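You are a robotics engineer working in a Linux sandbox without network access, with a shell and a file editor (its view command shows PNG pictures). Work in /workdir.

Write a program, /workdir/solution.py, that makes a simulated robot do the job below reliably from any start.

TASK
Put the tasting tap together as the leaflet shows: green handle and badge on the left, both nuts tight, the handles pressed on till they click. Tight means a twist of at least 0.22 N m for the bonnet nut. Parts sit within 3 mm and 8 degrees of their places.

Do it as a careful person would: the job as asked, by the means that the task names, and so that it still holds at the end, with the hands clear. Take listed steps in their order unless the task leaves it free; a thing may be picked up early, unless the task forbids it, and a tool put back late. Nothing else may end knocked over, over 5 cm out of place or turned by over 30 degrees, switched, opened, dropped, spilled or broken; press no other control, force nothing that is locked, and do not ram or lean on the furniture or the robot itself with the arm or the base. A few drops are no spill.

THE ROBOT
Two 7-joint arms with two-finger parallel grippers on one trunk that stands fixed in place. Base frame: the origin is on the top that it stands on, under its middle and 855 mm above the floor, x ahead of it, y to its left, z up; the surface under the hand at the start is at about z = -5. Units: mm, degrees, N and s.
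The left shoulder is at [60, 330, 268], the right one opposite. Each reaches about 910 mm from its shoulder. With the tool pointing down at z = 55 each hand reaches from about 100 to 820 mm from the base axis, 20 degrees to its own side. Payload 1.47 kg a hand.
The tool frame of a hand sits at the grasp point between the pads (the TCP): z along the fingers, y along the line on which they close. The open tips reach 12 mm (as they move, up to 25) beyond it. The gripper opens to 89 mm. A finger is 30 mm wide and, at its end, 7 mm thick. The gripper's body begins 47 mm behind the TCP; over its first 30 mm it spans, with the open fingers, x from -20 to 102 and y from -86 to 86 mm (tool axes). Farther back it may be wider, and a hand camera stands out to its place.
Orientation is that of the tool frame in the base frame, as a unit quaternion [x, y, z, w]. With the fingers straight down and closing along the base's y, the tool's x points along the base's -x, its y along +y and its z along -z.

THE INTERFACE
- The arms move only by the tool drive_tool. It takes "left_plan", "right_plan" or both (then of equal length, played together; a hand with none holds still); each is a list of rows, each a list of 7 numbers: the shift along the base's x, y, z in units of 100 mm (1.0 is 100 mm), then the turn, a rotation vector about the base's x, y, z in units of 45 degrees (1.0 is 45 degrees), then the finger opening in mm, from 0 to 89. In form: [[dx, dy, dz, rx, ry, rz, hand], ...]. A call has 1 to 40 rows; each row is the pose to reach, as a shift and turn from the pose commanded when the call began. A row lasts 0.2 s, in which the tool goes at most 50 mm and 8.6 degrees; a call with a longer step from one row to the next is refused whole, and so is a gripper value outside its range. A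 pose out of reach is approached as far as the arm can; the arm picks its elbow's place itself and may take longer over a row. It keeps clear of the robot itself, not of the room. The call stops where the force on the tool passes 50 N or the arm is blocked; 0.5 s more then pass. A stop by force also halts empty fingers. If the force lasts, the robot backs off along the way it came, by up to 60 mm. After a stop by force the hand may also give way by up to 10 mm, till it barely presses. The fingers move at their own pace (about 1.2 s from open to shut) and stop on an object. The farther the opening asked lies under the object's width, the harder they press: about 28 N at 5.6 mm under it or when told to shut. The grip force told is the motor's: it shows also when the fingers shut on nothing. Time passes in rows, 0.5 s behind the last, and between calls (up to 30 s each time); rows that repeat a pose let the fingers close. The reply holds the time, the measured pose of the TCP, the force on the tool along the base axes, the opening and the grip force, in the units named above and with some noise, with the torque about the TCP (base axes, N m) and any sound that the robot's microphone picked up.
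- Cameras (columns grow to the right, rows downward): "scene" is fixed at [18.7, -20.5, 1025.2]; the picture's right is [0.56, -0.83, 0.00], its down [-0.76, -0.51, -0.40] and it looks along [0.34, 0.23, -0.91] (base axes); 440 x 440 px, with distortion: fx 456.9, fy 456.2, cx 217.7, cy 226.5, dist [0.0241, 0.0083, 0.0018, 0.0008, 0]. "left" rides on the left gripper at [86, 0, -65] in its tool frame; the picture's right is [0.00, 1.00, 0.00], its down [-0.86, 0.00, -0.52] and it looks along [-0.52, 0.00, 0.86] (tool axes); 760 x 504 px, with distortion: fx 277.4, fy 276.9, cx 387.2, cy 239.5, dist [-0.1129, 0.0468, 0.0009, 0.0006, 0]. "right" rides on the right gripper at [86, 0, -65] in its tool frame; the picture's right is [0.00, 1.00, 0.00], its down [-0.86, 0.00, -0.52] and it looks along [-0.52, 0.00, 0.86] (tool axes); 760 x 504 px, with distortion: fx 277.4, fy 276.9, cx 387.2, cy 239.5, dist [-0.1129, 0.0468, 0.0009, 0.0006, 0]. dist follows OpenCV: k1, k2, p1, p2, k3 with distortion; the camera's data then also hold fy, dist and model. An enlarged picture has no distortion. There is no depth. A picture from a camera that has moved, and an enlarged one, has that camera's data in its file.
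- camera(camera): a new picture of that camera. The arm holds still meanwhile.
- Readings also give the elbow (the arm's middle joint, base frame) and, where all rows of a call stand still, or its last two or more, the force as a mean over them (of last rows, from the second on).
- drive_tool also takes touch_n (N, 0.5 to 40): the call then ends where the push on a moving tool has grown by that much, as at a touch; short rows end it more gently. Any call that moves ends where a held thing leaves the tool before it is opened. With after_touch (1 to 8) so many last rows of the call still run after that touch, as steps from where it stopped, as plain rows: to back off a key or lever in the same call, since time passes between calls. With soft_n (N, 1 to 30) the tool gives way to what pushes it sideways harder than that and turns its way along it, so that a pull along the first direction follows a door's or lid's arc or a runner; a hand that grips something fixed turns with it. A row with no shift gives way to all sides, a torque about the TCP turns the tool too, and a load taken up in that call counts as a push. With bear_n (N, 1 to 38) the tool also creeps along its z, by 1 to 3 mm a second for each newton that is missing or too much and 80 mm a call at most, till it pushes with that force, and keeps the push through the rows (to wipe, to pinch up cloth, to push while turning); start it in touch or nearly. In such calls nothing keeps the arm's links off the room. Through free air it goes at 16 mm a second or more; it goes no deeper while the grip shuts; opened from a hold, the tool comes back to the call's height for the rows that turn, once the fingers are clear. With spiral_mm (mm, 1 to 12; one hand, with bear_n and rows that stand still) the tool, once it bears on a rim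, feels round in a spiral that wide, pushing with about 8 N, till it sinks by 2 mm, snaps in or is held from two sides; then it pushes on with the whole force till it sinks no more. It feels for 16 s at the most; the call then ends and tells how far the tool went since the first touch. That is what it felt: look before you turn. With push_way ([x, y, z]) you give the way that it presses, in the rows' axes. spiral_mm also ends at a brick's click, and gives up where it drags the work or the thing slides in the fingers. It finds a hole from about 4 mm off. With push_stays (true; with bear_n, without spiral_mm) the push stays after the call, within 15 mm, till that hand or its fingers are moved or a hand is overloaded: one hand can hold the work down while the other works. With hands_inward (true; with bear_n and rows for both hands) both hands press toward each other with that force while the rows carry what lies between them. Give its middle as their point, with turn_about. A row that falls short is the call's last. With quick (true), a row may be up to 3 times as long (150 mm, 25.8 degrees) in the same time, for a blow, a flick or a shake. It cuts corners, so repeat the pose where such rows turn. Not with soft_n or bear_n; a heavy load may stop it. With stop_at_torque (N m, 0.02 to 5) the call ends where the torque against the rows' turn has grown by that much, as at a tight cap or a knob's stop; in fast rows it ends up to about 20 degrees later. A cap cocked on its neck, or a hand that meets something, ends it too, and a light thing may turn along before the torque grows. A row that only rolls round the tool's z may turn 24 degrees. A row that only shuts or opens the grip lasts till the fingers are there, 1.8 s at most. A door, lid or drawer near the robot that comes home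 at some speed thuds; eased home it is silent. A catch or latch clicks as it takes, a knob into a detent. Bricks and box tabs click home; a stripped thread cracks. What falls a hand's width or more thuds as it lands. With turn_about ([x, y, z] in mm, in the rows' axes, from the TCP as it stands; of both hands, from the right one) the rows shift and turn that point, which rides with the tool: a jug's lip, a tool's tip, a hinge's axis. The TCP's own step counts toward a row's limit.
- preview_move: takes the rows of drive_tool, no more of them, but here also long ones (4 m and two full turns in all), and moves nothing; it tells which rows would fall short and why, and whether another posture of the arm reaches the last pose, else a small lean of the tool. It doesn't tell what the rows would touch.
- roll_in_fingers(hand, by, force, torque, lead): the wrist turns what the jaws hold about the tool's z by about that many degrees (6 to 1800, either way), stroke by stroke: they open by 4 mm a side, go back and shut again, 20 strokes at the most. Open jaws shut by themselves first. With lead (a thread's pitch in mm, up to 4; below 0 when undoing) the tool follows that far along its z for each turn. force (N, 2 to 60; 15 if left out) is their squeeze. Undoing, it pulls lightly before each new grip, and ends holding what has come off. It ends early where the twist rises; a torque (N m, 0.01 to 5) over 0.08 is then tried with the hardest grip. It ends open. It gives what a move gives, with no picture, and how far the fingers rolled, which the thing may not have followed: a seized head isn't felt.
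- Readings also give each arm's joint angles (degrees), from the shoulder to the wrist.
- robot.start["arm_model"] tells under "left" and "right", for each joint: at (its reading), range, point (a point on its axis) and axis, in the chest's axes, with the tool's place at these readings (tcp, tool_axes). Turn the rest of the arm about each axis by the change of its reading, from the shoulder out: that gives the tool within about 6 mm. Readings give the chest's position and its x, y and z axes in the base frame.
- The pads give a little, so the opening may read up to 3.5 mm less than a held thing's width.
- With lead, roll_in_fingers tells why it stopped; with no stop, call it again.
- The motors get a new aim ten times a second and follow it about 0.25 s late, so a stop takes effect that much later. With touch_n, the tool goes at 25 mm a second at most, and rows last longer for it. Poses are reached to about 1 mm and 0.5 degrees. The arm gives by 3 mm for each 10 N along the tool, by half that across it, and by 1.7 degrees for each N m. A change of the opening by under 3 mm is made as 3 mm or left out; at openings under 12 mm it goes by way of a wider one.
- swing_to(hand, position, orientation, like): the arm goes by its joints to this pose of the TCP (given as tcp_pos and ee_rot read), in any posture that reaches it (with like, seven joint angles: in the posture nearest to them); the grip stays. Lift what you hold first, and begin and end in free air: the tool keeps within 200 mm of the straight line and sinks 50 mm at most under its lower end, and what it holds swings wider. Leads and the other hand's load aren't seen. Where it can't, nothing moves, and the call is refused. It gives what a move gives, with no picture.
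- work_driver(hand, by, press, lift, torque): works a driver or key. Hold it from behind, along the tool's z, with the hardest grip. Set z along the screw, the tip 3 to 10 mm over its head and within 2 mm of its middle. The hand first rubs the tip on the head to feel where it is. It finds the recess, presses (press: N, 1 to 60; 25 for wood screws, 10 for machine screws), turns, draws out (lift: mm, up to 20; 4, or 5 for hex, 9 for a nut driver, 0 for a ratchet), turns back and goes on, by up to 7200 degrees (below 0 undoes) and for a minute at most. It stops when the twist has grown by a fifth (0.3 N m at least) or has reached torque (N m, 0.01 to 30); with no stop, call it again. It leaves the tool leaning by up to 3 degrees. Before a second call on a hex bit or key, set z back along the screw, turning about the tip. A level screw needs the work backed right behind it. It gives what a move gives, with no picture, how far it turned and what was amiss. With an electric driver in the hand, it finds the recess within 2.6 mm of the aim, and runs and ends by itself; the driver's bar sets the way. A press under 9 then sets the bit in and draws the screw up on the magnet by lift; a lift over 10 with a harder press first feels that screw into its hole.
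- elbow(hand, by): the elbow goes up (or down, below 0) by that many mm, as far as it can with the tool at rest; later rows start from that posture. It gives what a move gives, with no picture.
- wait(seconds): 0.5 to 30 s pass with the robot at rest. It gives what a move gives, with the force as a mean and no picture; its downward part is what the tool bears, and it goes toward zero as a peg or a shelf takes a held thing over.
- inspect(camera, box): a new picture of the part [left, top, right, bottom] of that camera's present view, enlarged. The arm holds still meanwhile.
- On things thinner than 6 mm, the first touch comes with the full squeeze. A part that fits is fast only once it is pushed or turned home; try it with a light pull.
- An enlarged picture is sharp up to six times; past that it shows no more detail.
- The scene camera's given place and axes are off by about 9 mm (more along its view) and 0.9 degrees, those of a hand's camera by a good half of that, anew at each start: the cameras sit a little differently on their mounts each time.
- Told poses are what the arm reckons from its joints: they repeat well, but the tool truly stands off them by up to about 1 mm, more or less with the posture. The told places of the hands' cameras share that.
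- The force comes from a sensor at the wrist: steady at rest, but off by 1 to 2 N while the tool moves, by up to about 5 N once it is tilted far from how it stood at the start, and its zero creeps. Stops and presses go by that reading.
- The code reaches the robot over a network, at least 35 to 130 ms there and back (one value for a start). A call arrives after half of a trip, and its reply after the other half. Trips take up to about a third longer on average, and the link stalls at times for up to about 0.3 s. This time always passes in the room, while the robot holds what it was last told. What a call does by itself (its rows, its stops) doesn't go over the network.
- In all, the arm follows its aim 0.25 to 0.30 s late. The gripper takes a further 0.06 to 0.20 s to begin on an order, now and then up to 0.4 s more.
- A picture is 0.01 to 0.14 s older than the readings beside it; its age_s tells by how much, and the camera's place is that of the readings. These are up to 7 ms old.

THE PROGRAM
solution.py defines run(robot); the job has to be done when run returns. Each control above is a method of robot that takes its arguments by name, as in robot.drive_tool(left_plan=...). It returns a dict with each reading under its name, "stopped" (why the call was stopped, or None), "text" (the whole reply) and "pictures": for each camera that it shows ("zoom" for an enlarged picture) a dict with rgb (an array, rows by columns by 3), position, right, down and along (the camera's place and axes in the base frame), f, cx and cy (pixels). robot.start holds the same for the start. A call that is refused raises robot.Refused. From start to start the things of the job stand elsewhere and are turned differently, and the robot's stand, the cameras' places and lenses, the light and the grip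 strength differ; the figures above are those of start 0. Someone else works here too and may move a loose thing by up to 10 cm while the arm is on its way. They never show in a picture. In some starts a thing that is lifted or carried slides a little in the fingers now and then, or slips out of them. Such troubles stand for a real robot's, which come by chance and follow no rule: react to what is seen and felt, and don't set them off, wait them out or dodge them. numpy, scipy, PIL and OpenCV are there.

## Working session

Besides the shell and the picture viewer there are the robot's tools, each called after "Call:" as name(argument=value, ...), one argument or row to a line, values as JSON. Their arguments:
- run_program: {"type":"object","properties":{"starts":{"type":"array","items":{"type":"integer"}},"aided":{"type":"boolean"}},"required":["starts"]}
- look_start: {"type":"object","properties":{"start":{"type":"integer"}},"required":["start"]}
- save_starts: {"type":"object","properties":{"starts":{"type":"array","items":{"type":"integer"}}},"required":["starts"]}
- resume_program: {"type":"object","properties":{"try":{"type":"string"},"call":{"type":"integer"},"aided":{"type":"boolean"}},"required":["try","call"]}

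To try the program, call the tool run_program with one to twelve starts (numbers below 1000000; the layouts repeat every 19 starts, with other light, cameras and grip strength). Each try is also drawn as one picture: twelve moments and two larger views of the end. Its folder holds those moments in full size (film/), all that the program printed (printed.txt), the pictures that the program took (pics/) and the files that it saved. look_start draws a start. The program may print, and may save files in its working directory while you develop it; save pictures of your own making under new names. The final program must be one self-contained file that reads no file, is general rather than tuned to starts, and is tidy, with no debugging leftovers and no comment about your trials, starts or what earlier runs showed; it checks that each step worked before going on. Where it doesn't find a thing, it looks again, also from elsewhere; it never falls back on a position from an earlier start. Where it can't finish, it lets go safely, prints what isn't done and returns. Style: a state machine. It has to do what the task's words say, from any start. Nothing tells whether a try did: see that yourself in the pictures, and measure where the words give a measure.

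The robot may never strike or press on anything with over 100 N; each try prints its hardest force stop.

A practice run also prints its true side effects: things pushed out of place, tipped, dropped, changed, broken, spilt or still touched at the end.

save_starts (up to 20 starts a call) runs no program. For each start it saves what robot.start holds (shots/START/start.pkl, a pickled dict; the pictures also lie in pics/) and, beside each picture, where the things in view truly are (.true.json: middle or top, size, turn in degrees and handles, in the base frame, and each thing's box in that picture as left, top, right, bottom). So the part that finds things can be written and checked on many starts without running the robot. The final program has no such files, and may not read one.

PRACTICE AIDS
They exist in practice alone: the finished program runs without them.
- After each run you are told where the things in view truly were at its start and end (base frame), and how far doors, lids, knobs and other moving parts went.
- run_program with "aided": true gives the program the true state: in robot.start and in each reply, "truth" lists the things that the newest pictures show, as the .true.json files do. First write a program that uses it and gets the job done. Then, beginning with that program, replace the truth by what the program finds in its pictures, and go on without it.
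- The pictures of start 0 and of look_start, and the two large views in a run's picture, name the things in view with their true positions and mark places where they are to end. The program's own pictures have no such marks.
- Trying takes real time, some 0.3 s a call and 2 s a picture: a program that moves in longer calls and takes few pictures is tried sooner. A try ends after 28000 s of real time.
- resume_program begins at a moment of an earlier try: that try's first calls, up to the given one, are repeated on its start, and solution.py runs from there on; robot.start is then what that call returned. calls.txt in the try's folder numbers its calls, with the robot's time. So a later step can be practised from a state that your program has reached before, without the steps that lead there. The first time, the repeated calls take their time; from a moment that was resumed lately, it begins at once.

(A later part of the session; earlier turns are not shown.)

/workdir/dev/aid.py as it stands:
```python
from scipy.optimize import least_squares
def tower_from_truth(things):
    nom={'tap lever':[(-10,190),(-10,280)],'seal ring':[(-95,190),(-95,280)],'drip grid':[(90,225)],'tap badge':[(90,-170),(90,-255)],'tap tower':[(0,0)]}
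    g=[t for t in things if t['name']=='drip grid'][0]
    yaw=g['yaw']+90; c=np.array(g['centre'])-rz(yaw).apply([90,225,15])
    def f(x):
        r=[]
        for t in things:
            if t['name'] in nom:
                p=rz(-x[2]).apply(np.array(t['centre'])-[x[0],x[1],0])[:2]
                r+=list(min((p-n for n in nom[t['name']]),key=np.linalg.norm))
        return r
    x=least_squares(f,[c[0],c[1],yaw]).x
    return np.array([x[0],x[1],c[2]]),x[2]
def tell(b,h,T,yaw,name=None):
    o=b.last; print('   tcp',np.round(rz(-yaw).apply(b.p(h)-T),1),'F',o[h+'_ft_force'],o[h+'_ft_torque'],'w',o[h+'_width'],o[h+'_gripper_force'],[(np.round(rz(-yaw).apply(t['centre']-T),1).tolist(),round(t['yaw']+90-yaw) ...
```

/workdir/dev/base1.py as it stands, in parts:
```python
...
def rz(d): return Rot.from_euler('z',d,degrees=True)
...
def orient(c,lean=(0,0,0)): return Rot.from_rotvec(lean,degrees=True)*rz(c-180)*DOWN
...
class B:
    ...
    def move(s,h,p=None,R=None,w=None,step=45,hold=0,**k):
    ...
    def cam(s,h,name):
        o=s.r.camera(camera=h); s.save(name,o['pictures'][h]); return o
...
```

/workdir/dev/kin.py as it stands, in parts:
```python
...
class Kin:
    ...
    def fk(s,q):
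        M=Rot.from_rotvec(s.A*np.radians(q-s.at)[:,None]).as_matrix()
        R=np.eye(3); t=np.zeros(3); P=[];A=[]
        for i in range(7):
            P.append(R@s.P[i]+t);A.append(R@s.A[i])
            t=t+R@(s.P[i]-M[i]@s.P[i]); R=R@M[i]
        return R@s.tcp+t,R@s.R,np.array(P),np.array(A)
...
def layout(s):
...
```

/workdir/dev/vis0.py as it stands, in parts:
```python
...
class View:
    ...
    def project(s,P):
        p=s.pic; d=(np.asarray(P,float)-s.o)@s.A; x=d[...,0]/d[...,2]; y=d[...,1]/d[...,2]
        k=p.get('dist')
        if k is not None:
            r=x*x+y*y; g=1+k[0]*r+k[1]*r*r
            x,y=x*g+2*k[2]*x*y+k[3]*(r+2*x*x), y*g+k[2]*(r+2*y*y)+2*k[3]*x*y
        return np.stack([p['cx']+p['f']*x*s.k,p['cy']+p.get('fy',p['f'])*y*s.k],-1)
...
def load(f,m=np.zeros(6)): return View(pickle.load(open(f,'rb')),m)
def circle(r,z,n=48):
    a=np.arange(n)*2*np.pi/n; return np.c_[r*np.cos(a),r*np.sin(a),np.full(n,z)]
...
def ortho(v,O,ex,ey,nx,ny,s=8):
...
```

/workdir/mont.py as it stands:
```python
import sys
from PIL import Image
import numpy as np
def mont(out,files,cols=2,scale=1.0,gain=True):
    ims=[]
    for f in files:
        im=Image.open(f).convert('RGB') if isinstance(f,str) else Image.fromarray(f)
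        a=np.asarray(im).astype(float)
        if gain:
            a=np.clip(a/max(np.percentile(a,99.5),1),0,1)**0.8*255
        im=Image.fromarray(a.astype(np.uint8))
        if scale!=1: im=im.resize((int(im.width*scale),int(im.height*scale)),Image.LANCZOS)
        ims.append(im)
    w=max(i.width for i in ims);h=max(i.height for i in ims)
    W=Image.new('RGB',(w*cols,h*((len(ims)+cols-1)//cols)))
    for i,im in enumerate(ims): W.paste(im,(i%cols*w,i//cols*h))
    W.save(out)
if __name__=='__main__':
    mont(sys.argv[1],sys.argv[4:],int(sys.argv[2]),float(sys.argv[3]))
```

View /workdir/runs/012_start4/film.png

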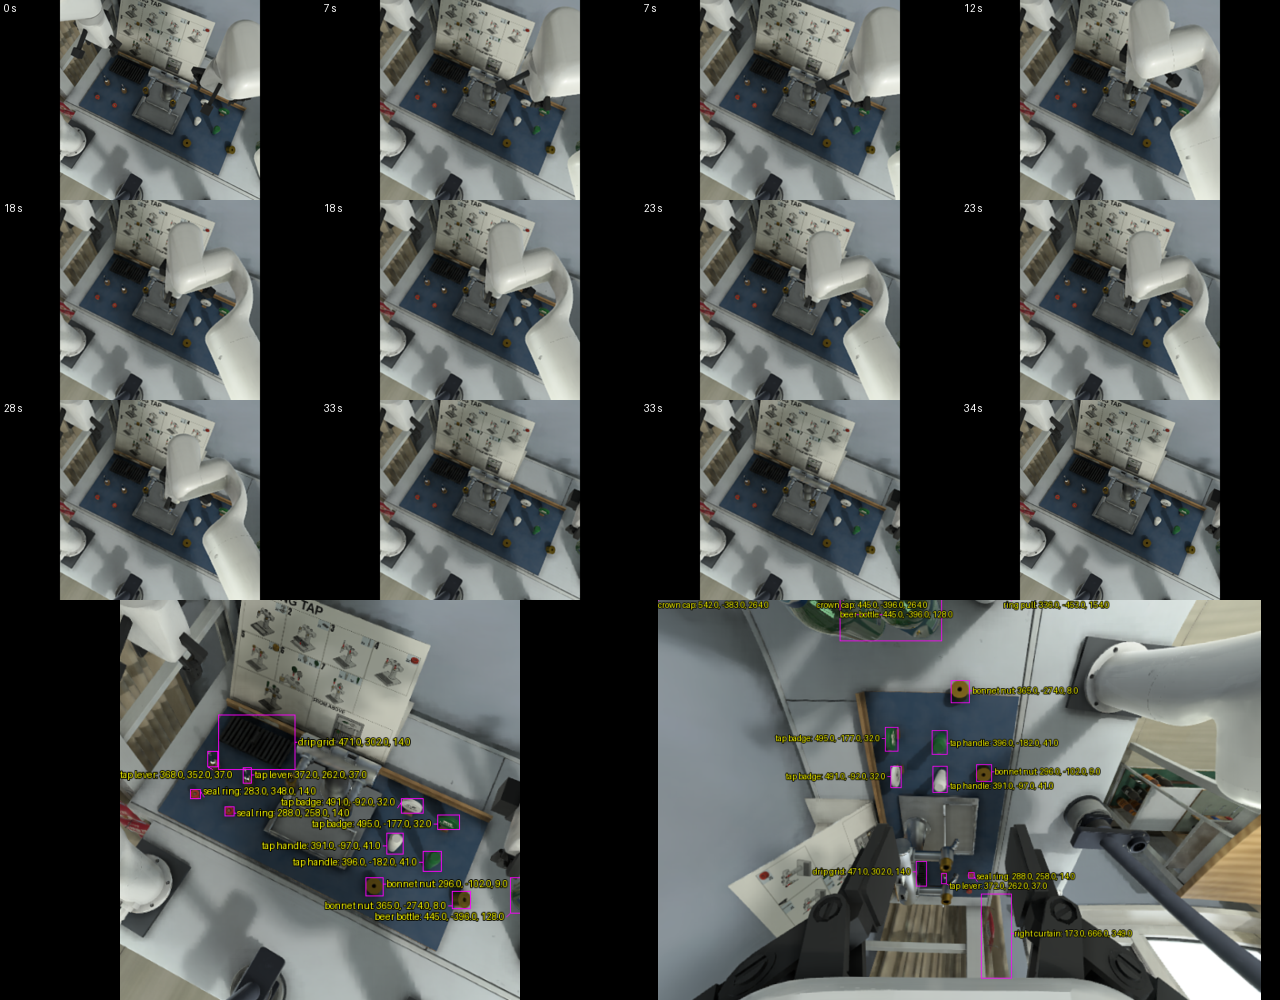

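```bash
cd /workdir
cat dev/room.py; ls runs/005_start0 runs/003_start0 | head -70 | tr '\n' ' '
```

```text
from vis0 import *
from kin import layout
import sys; sys.path.append('..'); from mont import mont
ims=[]
for s,c in ((10,'scene'),(18,'scene'),(13,'scene'),(15,'scene'),(12,'scene'),(7,'scene')):
    d=pickle.load(open(f'../shots/{s}/start.pkl','rb')); v=View(d['pictures'][c]); T,yaw,_=layout(s)
    im=cv2.resize((np.clip(v.rgb/np.percentile(v.rgb,99),0,1)**.8*255).astype(np.uint8),None,fx=1.4,fy=1.4,interpolation=cv2.INTER_CUBIC)
    for X,Y,col in ((-200,400,(255,0,0)),(0,400,(0,255,0)),(400,400,(0,0,255)),(400,0,(255,255,0))):
        for z in range(0,701,100):
            u=v.project(T+rz(yaw).apply([X,Y,z]))*1.4
            if abs(u).max()<2000: cv2.circle(im,tuple(u.astype(int).tolist()),3,col,-1)
    ims.append(im)
mont('../pics/m3.png',ims,3,1,False)
runs/003_start0: calls.txt film film.png leaf.pkl leaf.png leafz.pkl leafz.png lz0.pkl lz0.png lz1.pkl lz1.png lz10.pkl lz10.png lz11.pkl lz11.png lz2.pkl lz2.png lz3.pkl lz3.png lz4.pkl lz4.png lz5.pkl lz5.png lz6.pkl lz6.png lz7.pkl lz7.png lz8.pkl lz8.png lz9.pkl lz9.png pics printed.txt solution.py  runs/005_start0: calls.txt film film.png k0.pkl k0.png k0_r0.pkl k0_r0.png k0_r1.pkl k0_r1.png k1.pkl k1.png k1_r0.pkl k1_r0.png k1_r1.pkl k1_r1.png k2.pkl k2.png k2_r0.pkl k2_r0.png k2_r1.pkl k2_r1.png k3.pkl k3.png k3_r0.pkl k3_r0.png k3_r1.pkl k3_r1.png k4.pkl k4.png k4_r0.pkl k4_r0.png k4_r1.pkl k4_r1.png 
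```

```bash
cd /workdir && cat dev/base1.py dev/aid.py > solution.py; cat >> solution.py <<'E'
def run(robot):
    b=B(robot); T=np.array([392,73,-1.]); yaw=3
    W=lambda p: T+rz(yaw).apply(p)
    for i,(p,c,l) in enumerate((([-20,-200,520],-90,[45,0,0]),([180,-100,520],-50,None),([180,0,480],10,None),([20,-100,480],90,None))):
        lean=rz(c+yaw).apply([0,45 if i<3 else 35,0])
        b.move('right',W(p),orient(c+yaw,lean)); b.cam('right',f'v{i}')
    print(b.last['left_joint angles'])
E
```

```text
(no output)
```

Call:
run_program(
  starts=[4],
  aided=true,
)

```text
start 4: the program ran to its end; ended at 15 s after 10 calls; force stops 0; side effects: none; picture: runs/013_start4/film.png
truly, at the start (base frame, mm): drip grid middle [471.0, 302.0, 14.0], turned -87.0 degrees; tap lever middle [368.0, 352.0, 37.0], turned -87.0 degrees; seal ring middle [283.0, 348.0, 14.0], turned -87.0 degrees; tap badge middle [495.0, -177.0, 32.0], turned -87.0 degrees; tap lever middle [372.0, 262.0, 37.0], turned -87.0 degrees; seal ring middle [288.0, 258.0, 14.0], turned -87.0 degrees; tap badge middle [491.0, -92.0, 32.0], turned -87.0 degrees; bonnet nut middle [296.0, -102.0, 9.0], turned -87.0 degrees; tap handle middle [396.0, -182.0, 41.0], turned -87.0 degrees; bonnet nut middle [365.0, -274.0, 8.0], turned -164.0 degrees; tap handle middle [391.0, -97.0, 41.0], turned -87.0 degrees; crown cap middle [445.0, -396.0, 264.0], turned -73.0 degrees; crown cap middle [542.0, -383.0, 264.0], turned -49.0 degrees; tap tower middle [392.0, 73.0, 101.0], turned -87.0 degrees; tap leaflet middle [654.0, 227.0, 123.0], turned -86.0 degrees; right curtain middle [173.0, 666.0, 349.0], slid to 644.6 (shut 0.0, open 806.0)
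truly, at the end (base frame, mm): drip grid middle [471.0, 302.0, 14.0], turned -87.0 degrees; tap lever middle [368.0, 352.0, 37.0], turned -87.0 degrees; seal ring middle [283.0, 348.0, 14.0], turned -87.0 degrees; tap badge middle [495.0, -177.0, 32.0], turned -87.0 degrees; tap lever middle [372.0, 262.0, 37.0], turned -87.0 degrees; seal ring middle [288.0, 258.0, 14.0], turned -87.0 degrees; tap badge middle [491.0, -92.0, 32.0], turned -87.0 degrees; bonnet nut middle [296.0, -102.0, 9.0], turned -87.0 degrees; tap handle middle [396.0, -182.0, 41.0], turned -87.0 degrees; bonnet nut middle [365.0, -274.0, 8.0], turned -164.0 degrees; tap handle middle [391.0, -97.0, 41.0], turned -87.0 degrees; tap tower middle [392.0, 73.0, 101.0], turned -87.0 degrees; tap leaflet middle [654.0, 227.0, 123.0], turned -86.0 degrees; right curtain middle [173.0, 666.0, 349.0], slid to 644.6 (shut 0.0, open 806.0); blue work board middle [387.0, 73.0, 8.0], turned -87.0 degrees; bean packet middle [184.0, 533.0, 50.0], turned -87.0 degrees
truly, parts that move: right curtain slides from 0 (shut) to 806 (open) mm: 644.6 at the start, 644.6 to 644.6 on the way, 644.6 at the end
right [ 382. -128.  519.] -87 err [ 0.4  0.1 -0.3] [-0.1  0.1  0. ] [11.3, -23.6, -4.9, 104.8, 43.0, 93.8, 98.6] []
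right [577. -17. 519.] -47 err [-59.9 -34.   -0.5] [ -1.9  -1.4 -12.3] [10.5, 39.1, 0.5, 22.5, 49.6, 123.7, 97.0] []
right [572.  82. 479.] 13 err [ -55.2 -133.4   38.6] [ -0.9  -2.3 -71.8] [10.5, 40.2, 0.8, 20.7, 49.8, 124.3, 97.4] []
right [417. -26. 479.] 93 err [ 91.1 -23.5  33.6] [   6.1    5.4 -142.7] [11.9, 38.1, 4.6, 22.1, 41.0, 124.3, 86.2] []
[60.5, -43.6, -33.2, 124.3, -22.3, 94.0, -146.5]
```

```bash
cd /workdir && R=runs/013_start4; python mont.py /tmp/m1.png 2 1 $R/v0.png $R/v1.png $R/v2.png $R/v3.png
```

```text
(no output)
```

View /tmp/m1.png

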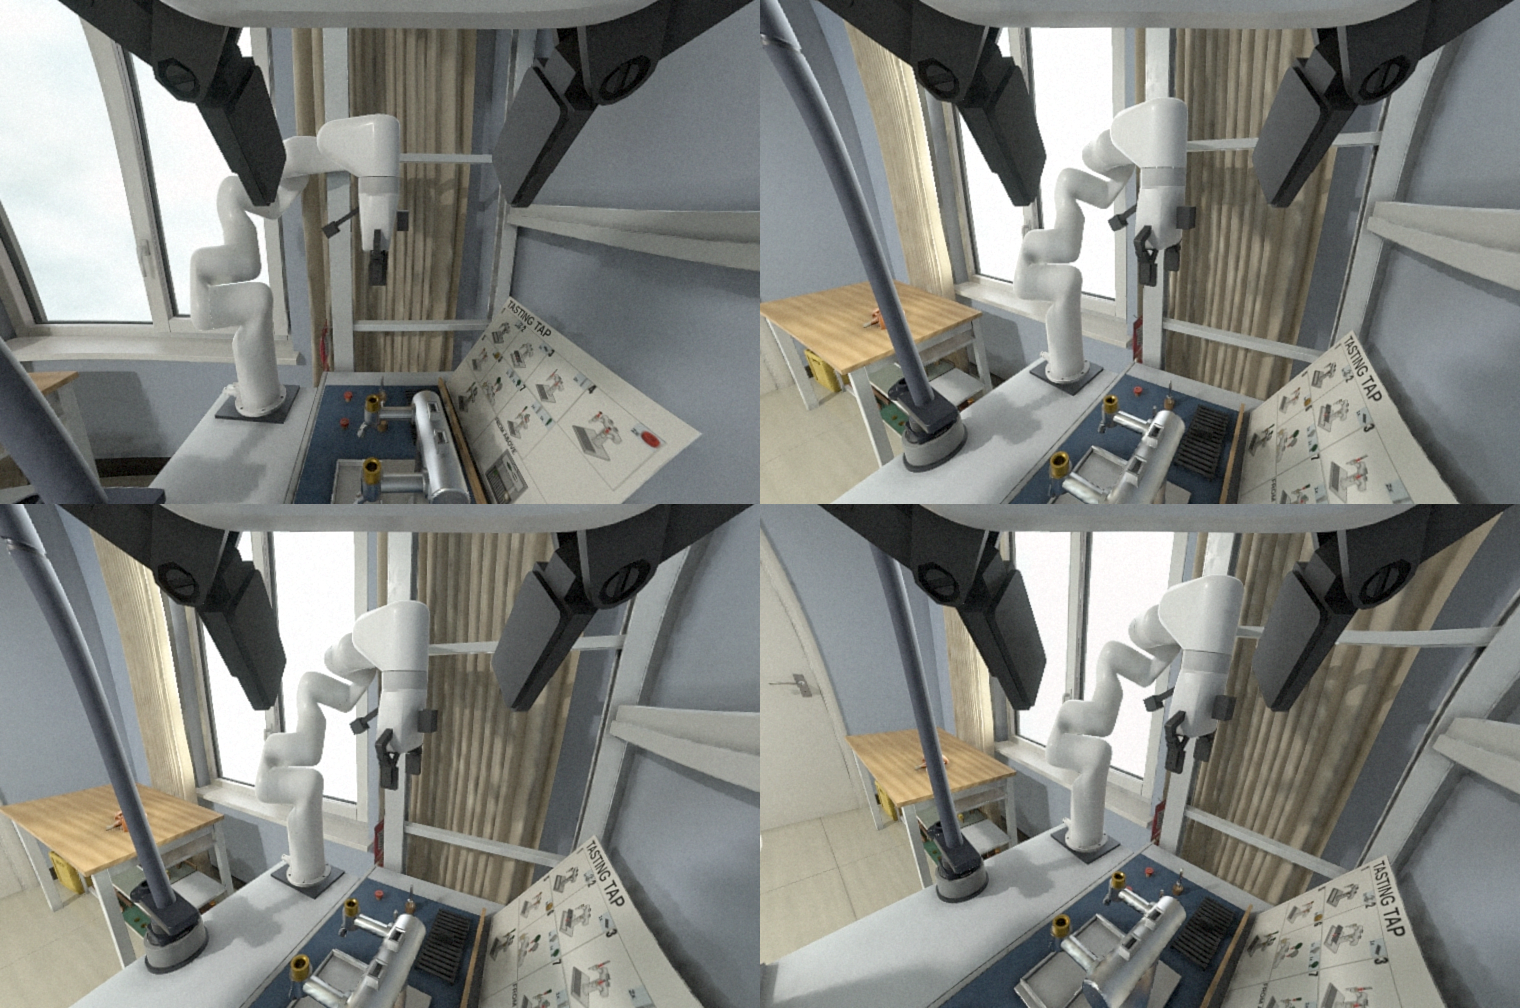

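```bash
cd /workdir/dev && cat > /tmp/t.py <<'E'
import sys; sys.path[:0]=['/workdir/dev','/workdir']
from vis0 import *; from mont import mont
from kin import *
T=np.array([392,73,-1.]); yaw=3
V=[load(f'../runs/013_start4/v{i}.pkl') for i in range(4)]
def ray(v,uv):
    p=v.pic; K=np.array([[p['f'],0,p['cx']],[0,p['fy'],p['cy']],[0,0,1]])
    x=cv2.undistortPoints(np.array([[[759.-uv[0],503.-uv[1]]]]),K,np.array(p['dist']))[0,0]; d=v.A@np.r_[x,1]; return d/np.linalg.norm(d)
def tr(o):
    A=0;b=0
    for i,uv in o.items():
        d=ray(V[i],(uv[0]-760*(i%2),uv[1]-504*(i//2))); M=np.eye(3)-np.outer(d,d); A=A+M; b=b+M@V[i].o
    P=np.linalg.solve(A,b); return np.round(rz(-yaw).apply(P-T)),np.round(P)
print('low rail at post top',tr({0:(354,322),1:(1163,316),3:(1187,812)}))
print('back ledge left top',tr({0:(508,206),1:(1372,201),3:(1452,716)}))
print('leaflet top left',tr({0:(511,296),1:(1349,330),3:(1388,855)}))
print('post foot right',tr({0:(354,372),1:(1161,369),3:(1184,866)}))
print('pole foot',tr({1:(918,385),3:(951,855)}),'pole top',tr({1:(780,40),2:(20,548)}))
ims=[]
for i in (0,1,3):
    v=V[i]; a,b=np.meshgrid(np.arange(-400,500,1.5),np.arange(850,-50,-1.5))
    uv=v.project(T+rz(yaw).apply(np.c_[a.ravel(),np.full(a.size,390),b.ravel()])).reshape(*a.shape,2).astype(np.float32)
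    im=cv2.remap(v.rgb,uv[...,0],uv[...,1],cv2.INTER_CUBIC).clip(0,255).astype(np.uint8)
    for x in range(-400,500,100):
        for z in range(0,850,100): cv2.circle(im,(int((x+400)/1.5),int((850-z)/1.5)),3 if x==0 or z==0 else 2,(255,0,0),-1)
    ims.append(im)
mont('/tmp/m1.png',ims,3,.9)
d=pickle.load(open('../shots/4/start.pkl','rb')); K=Kin(d,'left'); q=np.array(d['left_joint angles'])
p0,R0,_,_=K.fk(q)
for i in range(10):
    for it in range(3):
        a,b,P,A=K.fk(q); J=np.r_[np.cross(A,a-P).T,200*A.T]; e=np.r_[p0+[0,10*i,10*i]-a,200*Rot.from_matrix(R0@b.T).as_rotvec()]
        q=q+np.degrees(J.T@np.linalg.solve(J@J.T+np.eye(6)*4,e))
    if i%3==0: print(np.round(q),np.round(rz(-yaw).apply(P[[3,5,6]]-T)).tolist(),rz(-yaw).apply(A[3]))
E
python /tmp/t.py
```

```text
low rail at post top (array([-71., 416., 154.]), array([299., 485., 153.]))
back ledge left top (array([326., 395., 486.]), array([697., 484., 485.]))
leaflet top left (array([321., 319., 267.]), array([696., 409., 266.]))
post foot right (array([-73., 455., -48.]), array([295., 523., -49.]))
pole foot (array([ 112., -202.,  469.]), array([ 515., -123.,  468.])) pole top (array([ 208., -236.,  496.]), array([ 612., -152.,  495.]))
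[  60.  -44.  -33.  124.  -22.   94. -146.] [[-368.0, 440.0, 511.0], [-80.0, 263.0, 607.0], [-19.0, 218.0, 510.0]] [ 0.57  0.73 -0.38]
[  60.  -44.  -34.  119.  -23.  100. -150.] [[-371.0, 441.0, 509.0], [-82.0, 289.0, 637.0], [-18.0, 248.0, 540.0]] [ 0.56  0.74 -0.39]
[  59.  -44.  -35.  112.  -24.  105. -154.] [[-371.0, 440.0, 510.0], [-83.0, 315.0, 667.0], [-16.0, 278.0, 570.0]] [ 0.54  0.75 -0.39]
[  59.  -42.  -36.  105.  -25.  110. -158.] [[-367.0, 436.0, 514.0], [-84.0, 340.0, 697.0], [-15.0, 308.0, 600.0]] [ 0.51  0.76 -0.4 ]
```

View /tmp/m1.png

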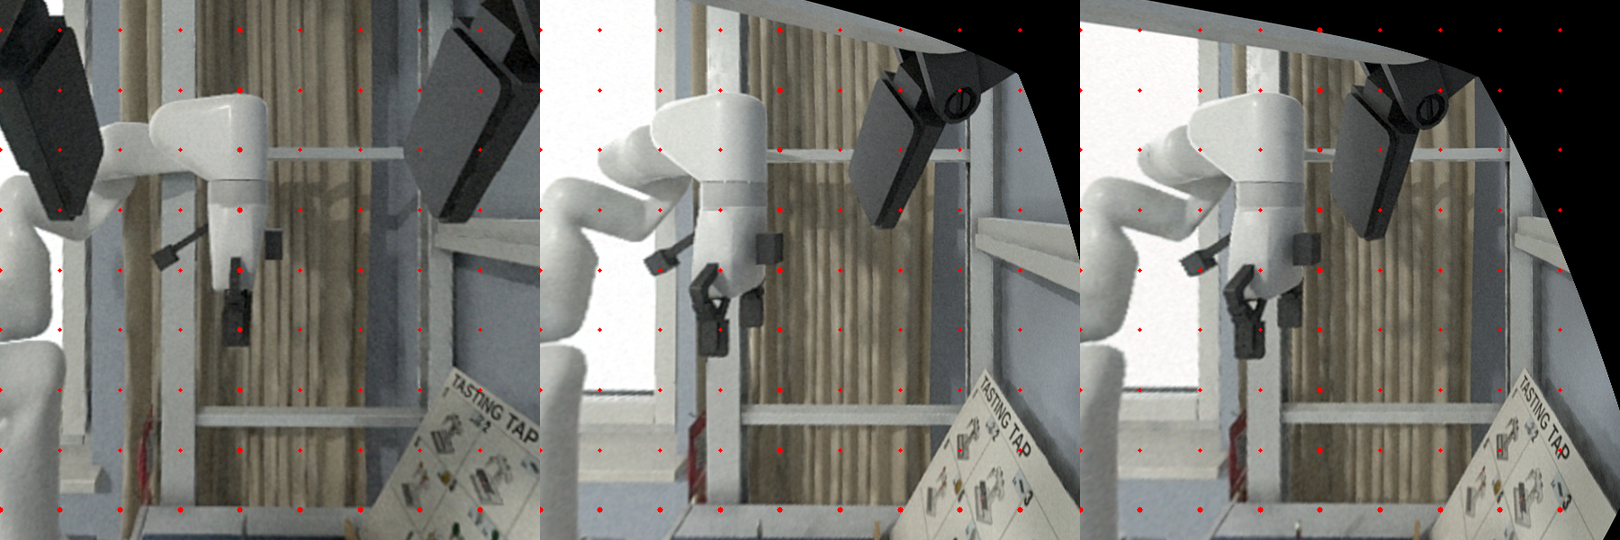

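```bash
cd /workdir
cd dev && cat > /tmp/t.py <<'E'
import sys; sys.path[:0]=['/workdir/dev','/workdir']
from vis0 import *; from mont import mont
from kin import *
def spheres(K,q):
    p,R,P,A=K.fk(np.array(q)); S,E,W,F=P[1],P[3],P[5],P[6]; n=A[3]
    f=A[4]*np.sign(A[4]@(W-E)); out=[]
    out+=[(S+A[1]*45,65),(S+(P[2]-S)*.45+A[1]*25,62),(S+(P[2]-S)*.75,55),(E-n*10,60),(E+n*50,58)]
    out+=[(E+(W-f*170-E)*.5+n*45,55),(W-f*170+n*15,58),(W-f*110,48),(W-f*55,48),(W,55),(W+A[5]*40,50),(W+(F-W)-R[:,2]*97,55),(F-R[:,2]*40,48)]
    return out
ims=[]
def draw(v,items,sc,crop,flip):
    im=cv2.resize((np.clip(v.rgb/np.percentile(v.rgb,99),0,1)*255).astype(np.uint8),None,fx=sc,fy=sc,interpolation=cv2.INTER_CUBIC)
    for c,r in items:
        d=c-v.o; d/=np.linalg.norm(d); a=np.cross(d,[0.1,0.2,1]); a/=np.linalg.norm(a); b=np.cross(d,a); t=np.linspace(0,6.283,40)[:,None]
        cv2.polylines(im,[(v.project(c+r*(a*np.cos(t)+b*np.sin(t)))*sc).astype(np.int32)],False,(255,0,0),1)
    if flip: im=im[::-1,::-1]
    return im[crop[1]:crop[3],crop[0]:crop[2]]
d=pickle.load(open('../shots/4/start.pkl','rb')); K=Kin(d,'left')
pole=[(np.array([50,0,z]),r) for z,r in((20,60),(90,50),(200,20),(400,20),(600,20))]
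for i,c in((0,(250,180,900,860)),(1,(100,150,900,960))):
    ims.append(draw(load(f'../runs/013_start4/v{i}.pkl'),spheres(K,d['left_joint angles'])+pole,2,c,True)[:700,:760])
for s in (10,3):
    d=pickle.load(open(f'../shots/{s}/start.pkl','rb'))
    ims.append(draw(View(d['pictures']['scene']),sum((spheres(Kin(d,h),d[h+'_joint angles']) for h in('left','right')),[])+pole,1.6,(0,0,704,700),False))
mont('/tmp/m1.png',ims,2,1,False)
E
python /tmp/t.py; ls ../runs/004_start0/*.pkl | xargs -n1 basename | tr '\n' ' '; python - <<'E'
import pickle,numpy as np
print([np.round(pickle.load(open(f'/workdir/shots/{s}/start.pkl','rb'))['pictures']['scene']['position']).astype(int).tolist() for s in range(19)])
E
```

```text
a.pkl a_grid.pkl a_lever.pkl a_ring.pkl b.pkl b_grid.pkl b_lever.pkl b_ring.pkl c.pkl c_slots.pkl c_tapL.pkl c_tray.pkl d.pkl d_slots.pkl d_tapL.pkl d_tray.pkl e.pkl e_badge.pkl e_handle.pkl e_nut.pkl f.pkl f_badge.pkl f_handle.pkl f_nut.pkl [[19, -20, 1025], [64, -29, 1086], [-100, -108, 1060], [94, -1031, 712], [45, -112, 1050], [86, -131, 1055], [-30, 20, 1055], [-238, -710, 1086], [-83, -1, 784], [-89, -3, 779], [24, -692, 529], [99, -817, 502], [-89, -4, 779], [-288, -347, 784], [-54, -128, 1024], [-38, -116, 1102], [-62, -32, 1029], [15, 72, 1041], [58, -718, 442]]
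```

View /tmp/m1.png

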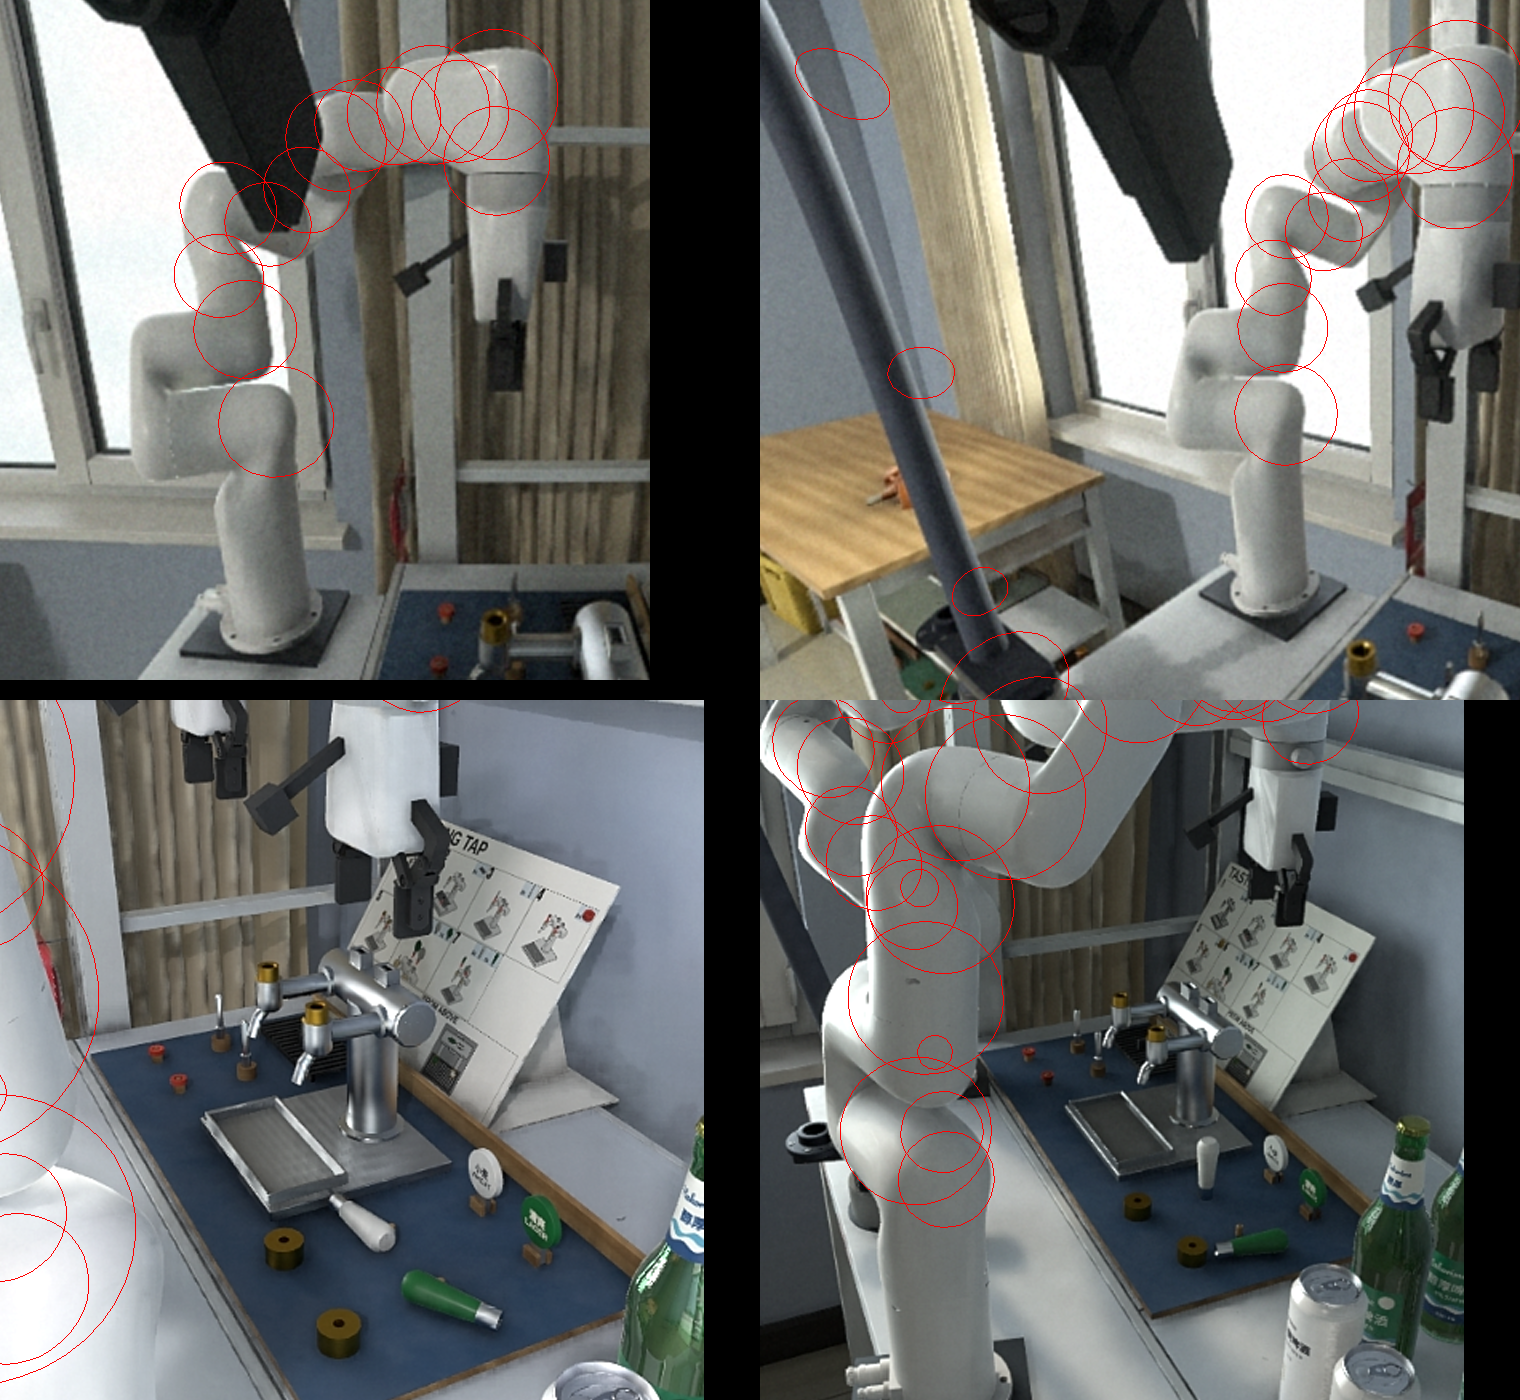

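```bash
cd /workdir
cd dev && cat > /tmp/t.py <<'E'
import sys; sys.path[:0]=['/workdir/dev','/workdir']
from vis0 import *; from mont import mont
from kin import layout
T,yaw,_=layout(13); W=lambda p:T+rz(yaw).apply(p); ez=np.array([0,0,1.])
ims=[]
v=load('../runs/010_start13/hs2z.pkl'); O=W([-30,58,259]); d=O-v.o; ex=np.cross(d,ez); ex/=np.linalg.norm(ex); ims.append(ortho(v,O,ex,ez,30,50,7)); print(d)
v=load('../runs/010_start13/bsz.pkl'); O=W([59,26.5,222]); ims.append(ortho(v,O,rz(yaw).apply([0,-1,0]),ez,30,50,7)); print(rz(-yaw).apply(O-v.o))
T,yaw,_=layout(0)
v=load('../runs/004_start0/f_badge.pkl'); O=W([90,-255,32]); ims.append(ortho(v,O,rz(yaw).apply([0,-1,0]),ez,30,50,7)); print(rz(-yaw).apply(O-v.o))
v=load('../runs/004_start0/a_grid.pkl',np.load('m0.npy')[:6]); ims.append(ortho(v,W([90,225,10]),rz(yaw).apply([1,0,0]),rz(yaw).apply([0,1,0]),50,88,4))
mont('/tmp/m1.png',ims,4,1,False)
E
python /tmp/t.py; cd ..; R=runs/004_start0; python mont.py /tmp/m2.png 3 0.7 $R/b_grid.png $R/e_badge.png $R/d_tray.png $R/c_slots.png $R/e_handle.png runs/010_start13/hsz.png
```

```text
[   1.22 -233.2   -72.3 ]
[ 149.98 -256.8  -109.2 ]
[  88.87  -40.66 -247.7 ]
```

View /tmp/m1.png

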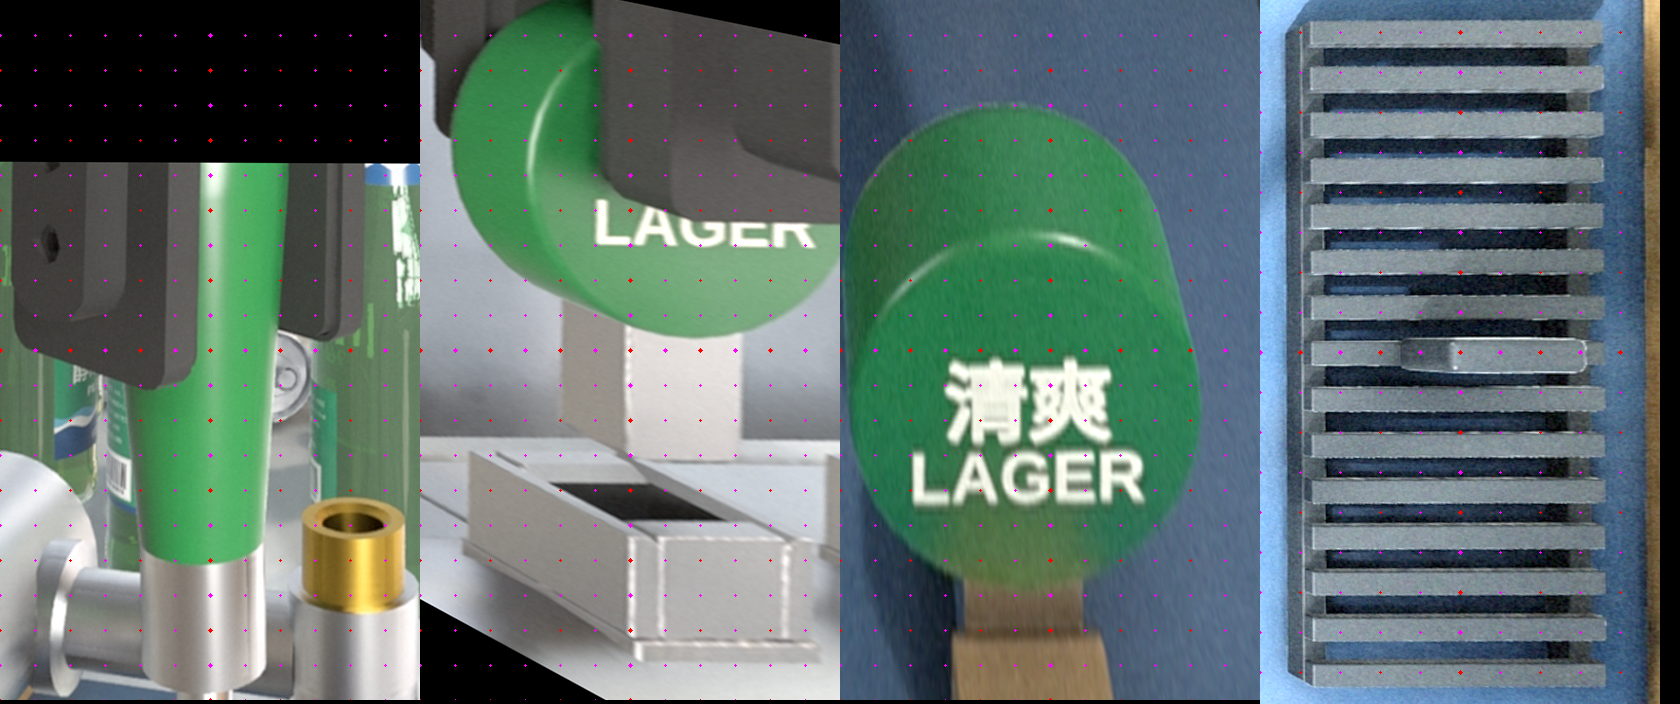

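View /tmp/m2.png

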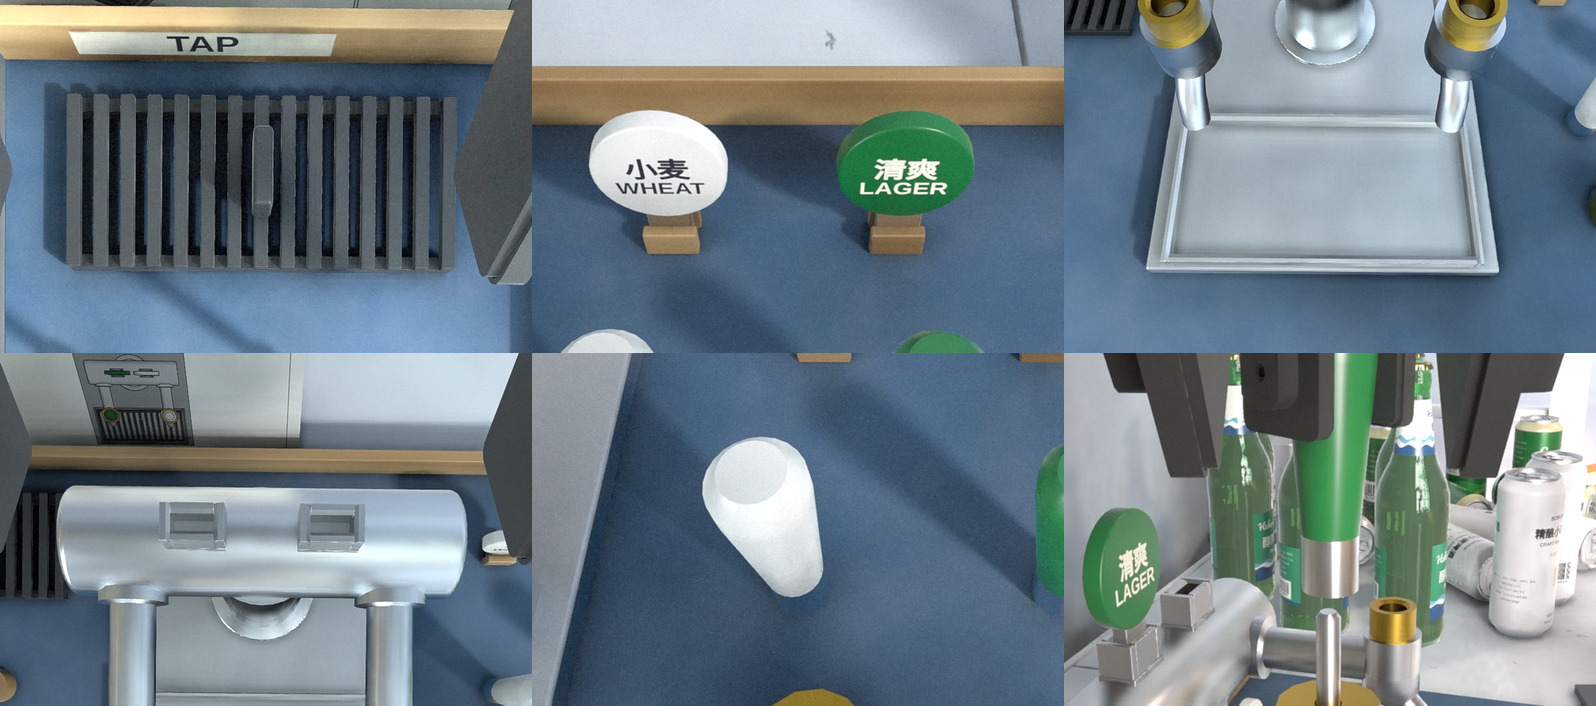

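```bash
cd /workdir/dev && cat > /tmp/t.py <<'E'
import sys; sys.path[:0]=['/workdir/dev','/workdir']
from vis0 import *; from mont import mont
from kin import layout
from collections import defaultdict
pts={'board':[(30,140,0),(-50,235,0),(40,-130,0),(50,-300,0),(40,310,0)],'base':[(30,70,12),(30,-70,12)],'ring':[(-95+7.5,190,18),(-95+7.5,280,18)],'rail':[(147,-200,26),(147,310,26)],'gb':[(90,-255,63)],'wb':[(90,-170,63)],'grid':[(90,225,30)],'bench':[(200,-250,-9),(0,-370,-9)]}
for s in range(19):
    d=pickle.load(open(f'../shots/{s}/start.pkl','rb')); T,yaw,th=layout(s)
    for h in('left','right'):
        v=View(d['pictures'][h]); im=v.rgb
        body=np.median(im[488:500,300:460].reshape(-1,3),0)
        L=np.log(cv2.GaussianBlur(im,(0,0),1)+4); U=L[...,0]-L[...,1]; V=L[...,2]-L[...,1]
        Hh,a,b=np.histogram2d(U.ravel(),V.ravel(),bins=60,range=[[-.3,.3]]*2); i,j=np.unravel_index(cv2.GaussianBlur(Hh,(0,0),1.5).argmax(),Hh.shape)
        blue=(V-U>.42); fing=np.median(np.r_[im[400:440,150:200].reshape(-1,3),im[400:440,570:620].reshape(-1,3)],0)
        f=lambda c:'%3d %5.2f %5.2f'%(c[1],np.log((c[0]+4)/(c[1]+4)),np.log((c[2]+4)/(c[1]+4)))
        noise=np.median(np.abs(im-cv2.GaussianBlur(im,(0,0),1.5)))
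        o=f'{s:2d}{h[0]} body {f(body)} fing {f(fing)} board {f(np.median(im[blue],0))} n {noise:.1f}'
        for t in th:
            if t['name']=='bonnet nut' and h=='right':
                u=v.project(np.array(t['centre'])+[9,0,10]).astype(int)
                if 5<u[0]<755 and 5<u[1]<300:
                    P=im[u[1]-5:u[1]+6,u[0]-5:u[0]+6].reshape(-1,3); o+=' nut '+f(np.median(P[np.argsort(P[:,2]/(P[:,0]+1))[:40]],0))
        print(o)
E
python /tmp/t.py
```

```text
 0l body  85 -0.05  0.00 fing  12 -0.06  0.00 board  27 -0.34  0.28 n 0.8
 0r body 104 -0.06  0.04 fing  13 -0.06  0.06 board  26 -0.31  0.26 n 1.2 nut  62  0.21 -1.15
 1l body  70 -0.07  0.04 fing  12  0.00 -0.06 board  27 -0.26  0.20 n 1.6
 1r body 149  0.03 -0.02 fing  26  0.06  0.00 board  37 -0.25  0.26 n 1.1 nut  79  0.29 -1.16 nut  81  0.28 -1.18
 2l body 149 -0.05  0.06 fing  60 -0.03  0.05 board  63 -0.25  0.27 n 0.9
 2r body 154 -0.03  0.07 fing  41 -0.05  0.00 board  40 -0.26  0.26 n 1.9
 3l body 209 -0.01 -0.02 fing  42 -0.02 -0.02 board  36 -0.29  0.24 n 0.7
 3r body 173  0.04 -0.06 fing  31  0.06 -0.09 board  32 -0.25  0.22 n 0.9 nut  39  0.32 -1.62 nut  63  0.28 -1.26
 4l body 212 -0.01 -0.04 fing  48 -0.02 -0.04 board  60 -0.27  0.18 n 0.9
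 4r body 153 -0.01 -0.05 fing  31  0.00 -0.03 board  54 -0.28  0.20 n 2.2 nut  63  0.23 -1.27 nut  63  0.18 -1.12
 5l body 118  0.00  0.01 fing  22  0.00  0.00 board  62 -0.24  0.25 n 1.0
 5r body 116 -0.11  0.14 fing  34 -0.05  0.08 board  64 -0.33  0.28 n 1.3 nut  84  0.20 -1.08 nut  98  0.18 -1.03
 6l body  91 -0.07  0.00 fing  21  0.00 -0.13 board  30 -0.27  0.19 n 1.1
 6r body 173 -0.02 -0.02 fing  46 -0.02 -0.04 board  39 -0.26  0.25 n 1.0 nut  50  0.22 -1.22 nut  82  0.19 -1.06
 7l body 111  0.01 -0.01 fing  32  0.00  0.00 board  49 -0.23  0.25 n 1.8
 7r body 123 -0.09  0.08 fing  40 -0.05 -0.01 board  44 -0.29  0.24 n 1.0 nut  44  0.26 -1.23 nut  53  0.22 -1.15
 8l body 108  0.02 -0.02 fing  22  0.00  0.00 board  29 -0.28  0.24 n 1.2
 8r body 110 -0.07  0.07 fing  23 -0.08  0.07 board  35 -0.33  0.27 n 1.7 nut  25  0.16 -1.19 nut  26  0.15 -1.17
 9l body  89 -0.13  0.11 fing  21 -0.08  0.00 board  44 -0.32  0.26 n 0.9
 9r body 144 -0.07  0.04 fing  21 -0.04  0.08 board  39 -0.33  0.26 n 1.9 nut  68  0.21 -1.16
10l body 104 -0.10  0.13 fing  25 -0.04  0.03 board  51 -0.29  0.26 n 1.8
10r body 149 -0.08  0.10 fing  29 -0.03  0.03 board  62 -0.28  0.24 n 1.2 nut  88  0.22 -1.06 nut 104  0.20 -0.92
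11l body 146 -0.05 -0.03 fing  50 -0.06 -0.02 board  37 -0.31  0.24 n 1.5
11r body 169  0.01 -0.06 fing  32  0.03 -0.06 board  38 -0.30  0.19 n 1.9 nut  66  0.26 -1.36 nut  55  0.23 -1.30
12l body 194 -0.04  0.01 fing  62 -0.05  0.00 board  50 -0.30  0.25 n 1.0
12r body 164 -0.02 -0.01 fing  33  0.00  0.00 board  39 -0.30  0.25 n 1.2 nut  75  0.25 -1.19 nut  56  0.18 -1.12
13l body 227  0.03 -0.03 fing  50  0.04 -0.04 board  61 -0.24  0.22 n 1.1
13r body 197 -0.03 -0.03 fing  43 -0.04 -0.02 board  53 -0.33  0.21 n 1.0
14l body  91 -0.03  0.07 fing  32  0.03 -0.03 board  57 -0.26  0.22 n 1.2
14r body 218  0.00  0.01 fing  59 -0.02  0.00 board  63 -0.25  0.25 n 1.9 nut  24  0.35 -1.96 nut  33  0.31 -1.27
15l body  63 -0.14  0.15 fing  55 -0.09  0.07 board  37 -0.38  0.29 n 0.9
15r body 207 -0.05  0.06 fing  50 -0.08  0.05 board  47 -0.35  0.27 n 1.4 nut  70  0.20 -1.05 nut  73  0.19 -0.97
16l body 216  0.01  0.00 fing  44  0.02  0.00 board  53 -0.26  0.25 n 1.8
16r body 152 -0.07  0.08 fing  38 -0.02  0.00 board  54 -0.28  0.23 n 1.5
17l body  64 -0.09  0.11 fing  30 -0.06  0.03 board  32 -0.29  0.27 n 0.6
17r body 152 -0.05  0.01 fing  56 -0.11  0.13 board  29 -0.36  0.26 n 0.8 nut  24  0.24 -1.95 nut  89  0.20 -1.07
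18l body 137 -0.03  0.00 fing  42 -0.04  0.00 board  51 -0.27  0.24 n 1.1
18r body 150 -0.04  0.01 fing  26 -0.03  0.03 board  38 -0.34  0.25 n 1.6 nut  46  0.15 -0.69 nut  49  0.11 -0.33
```

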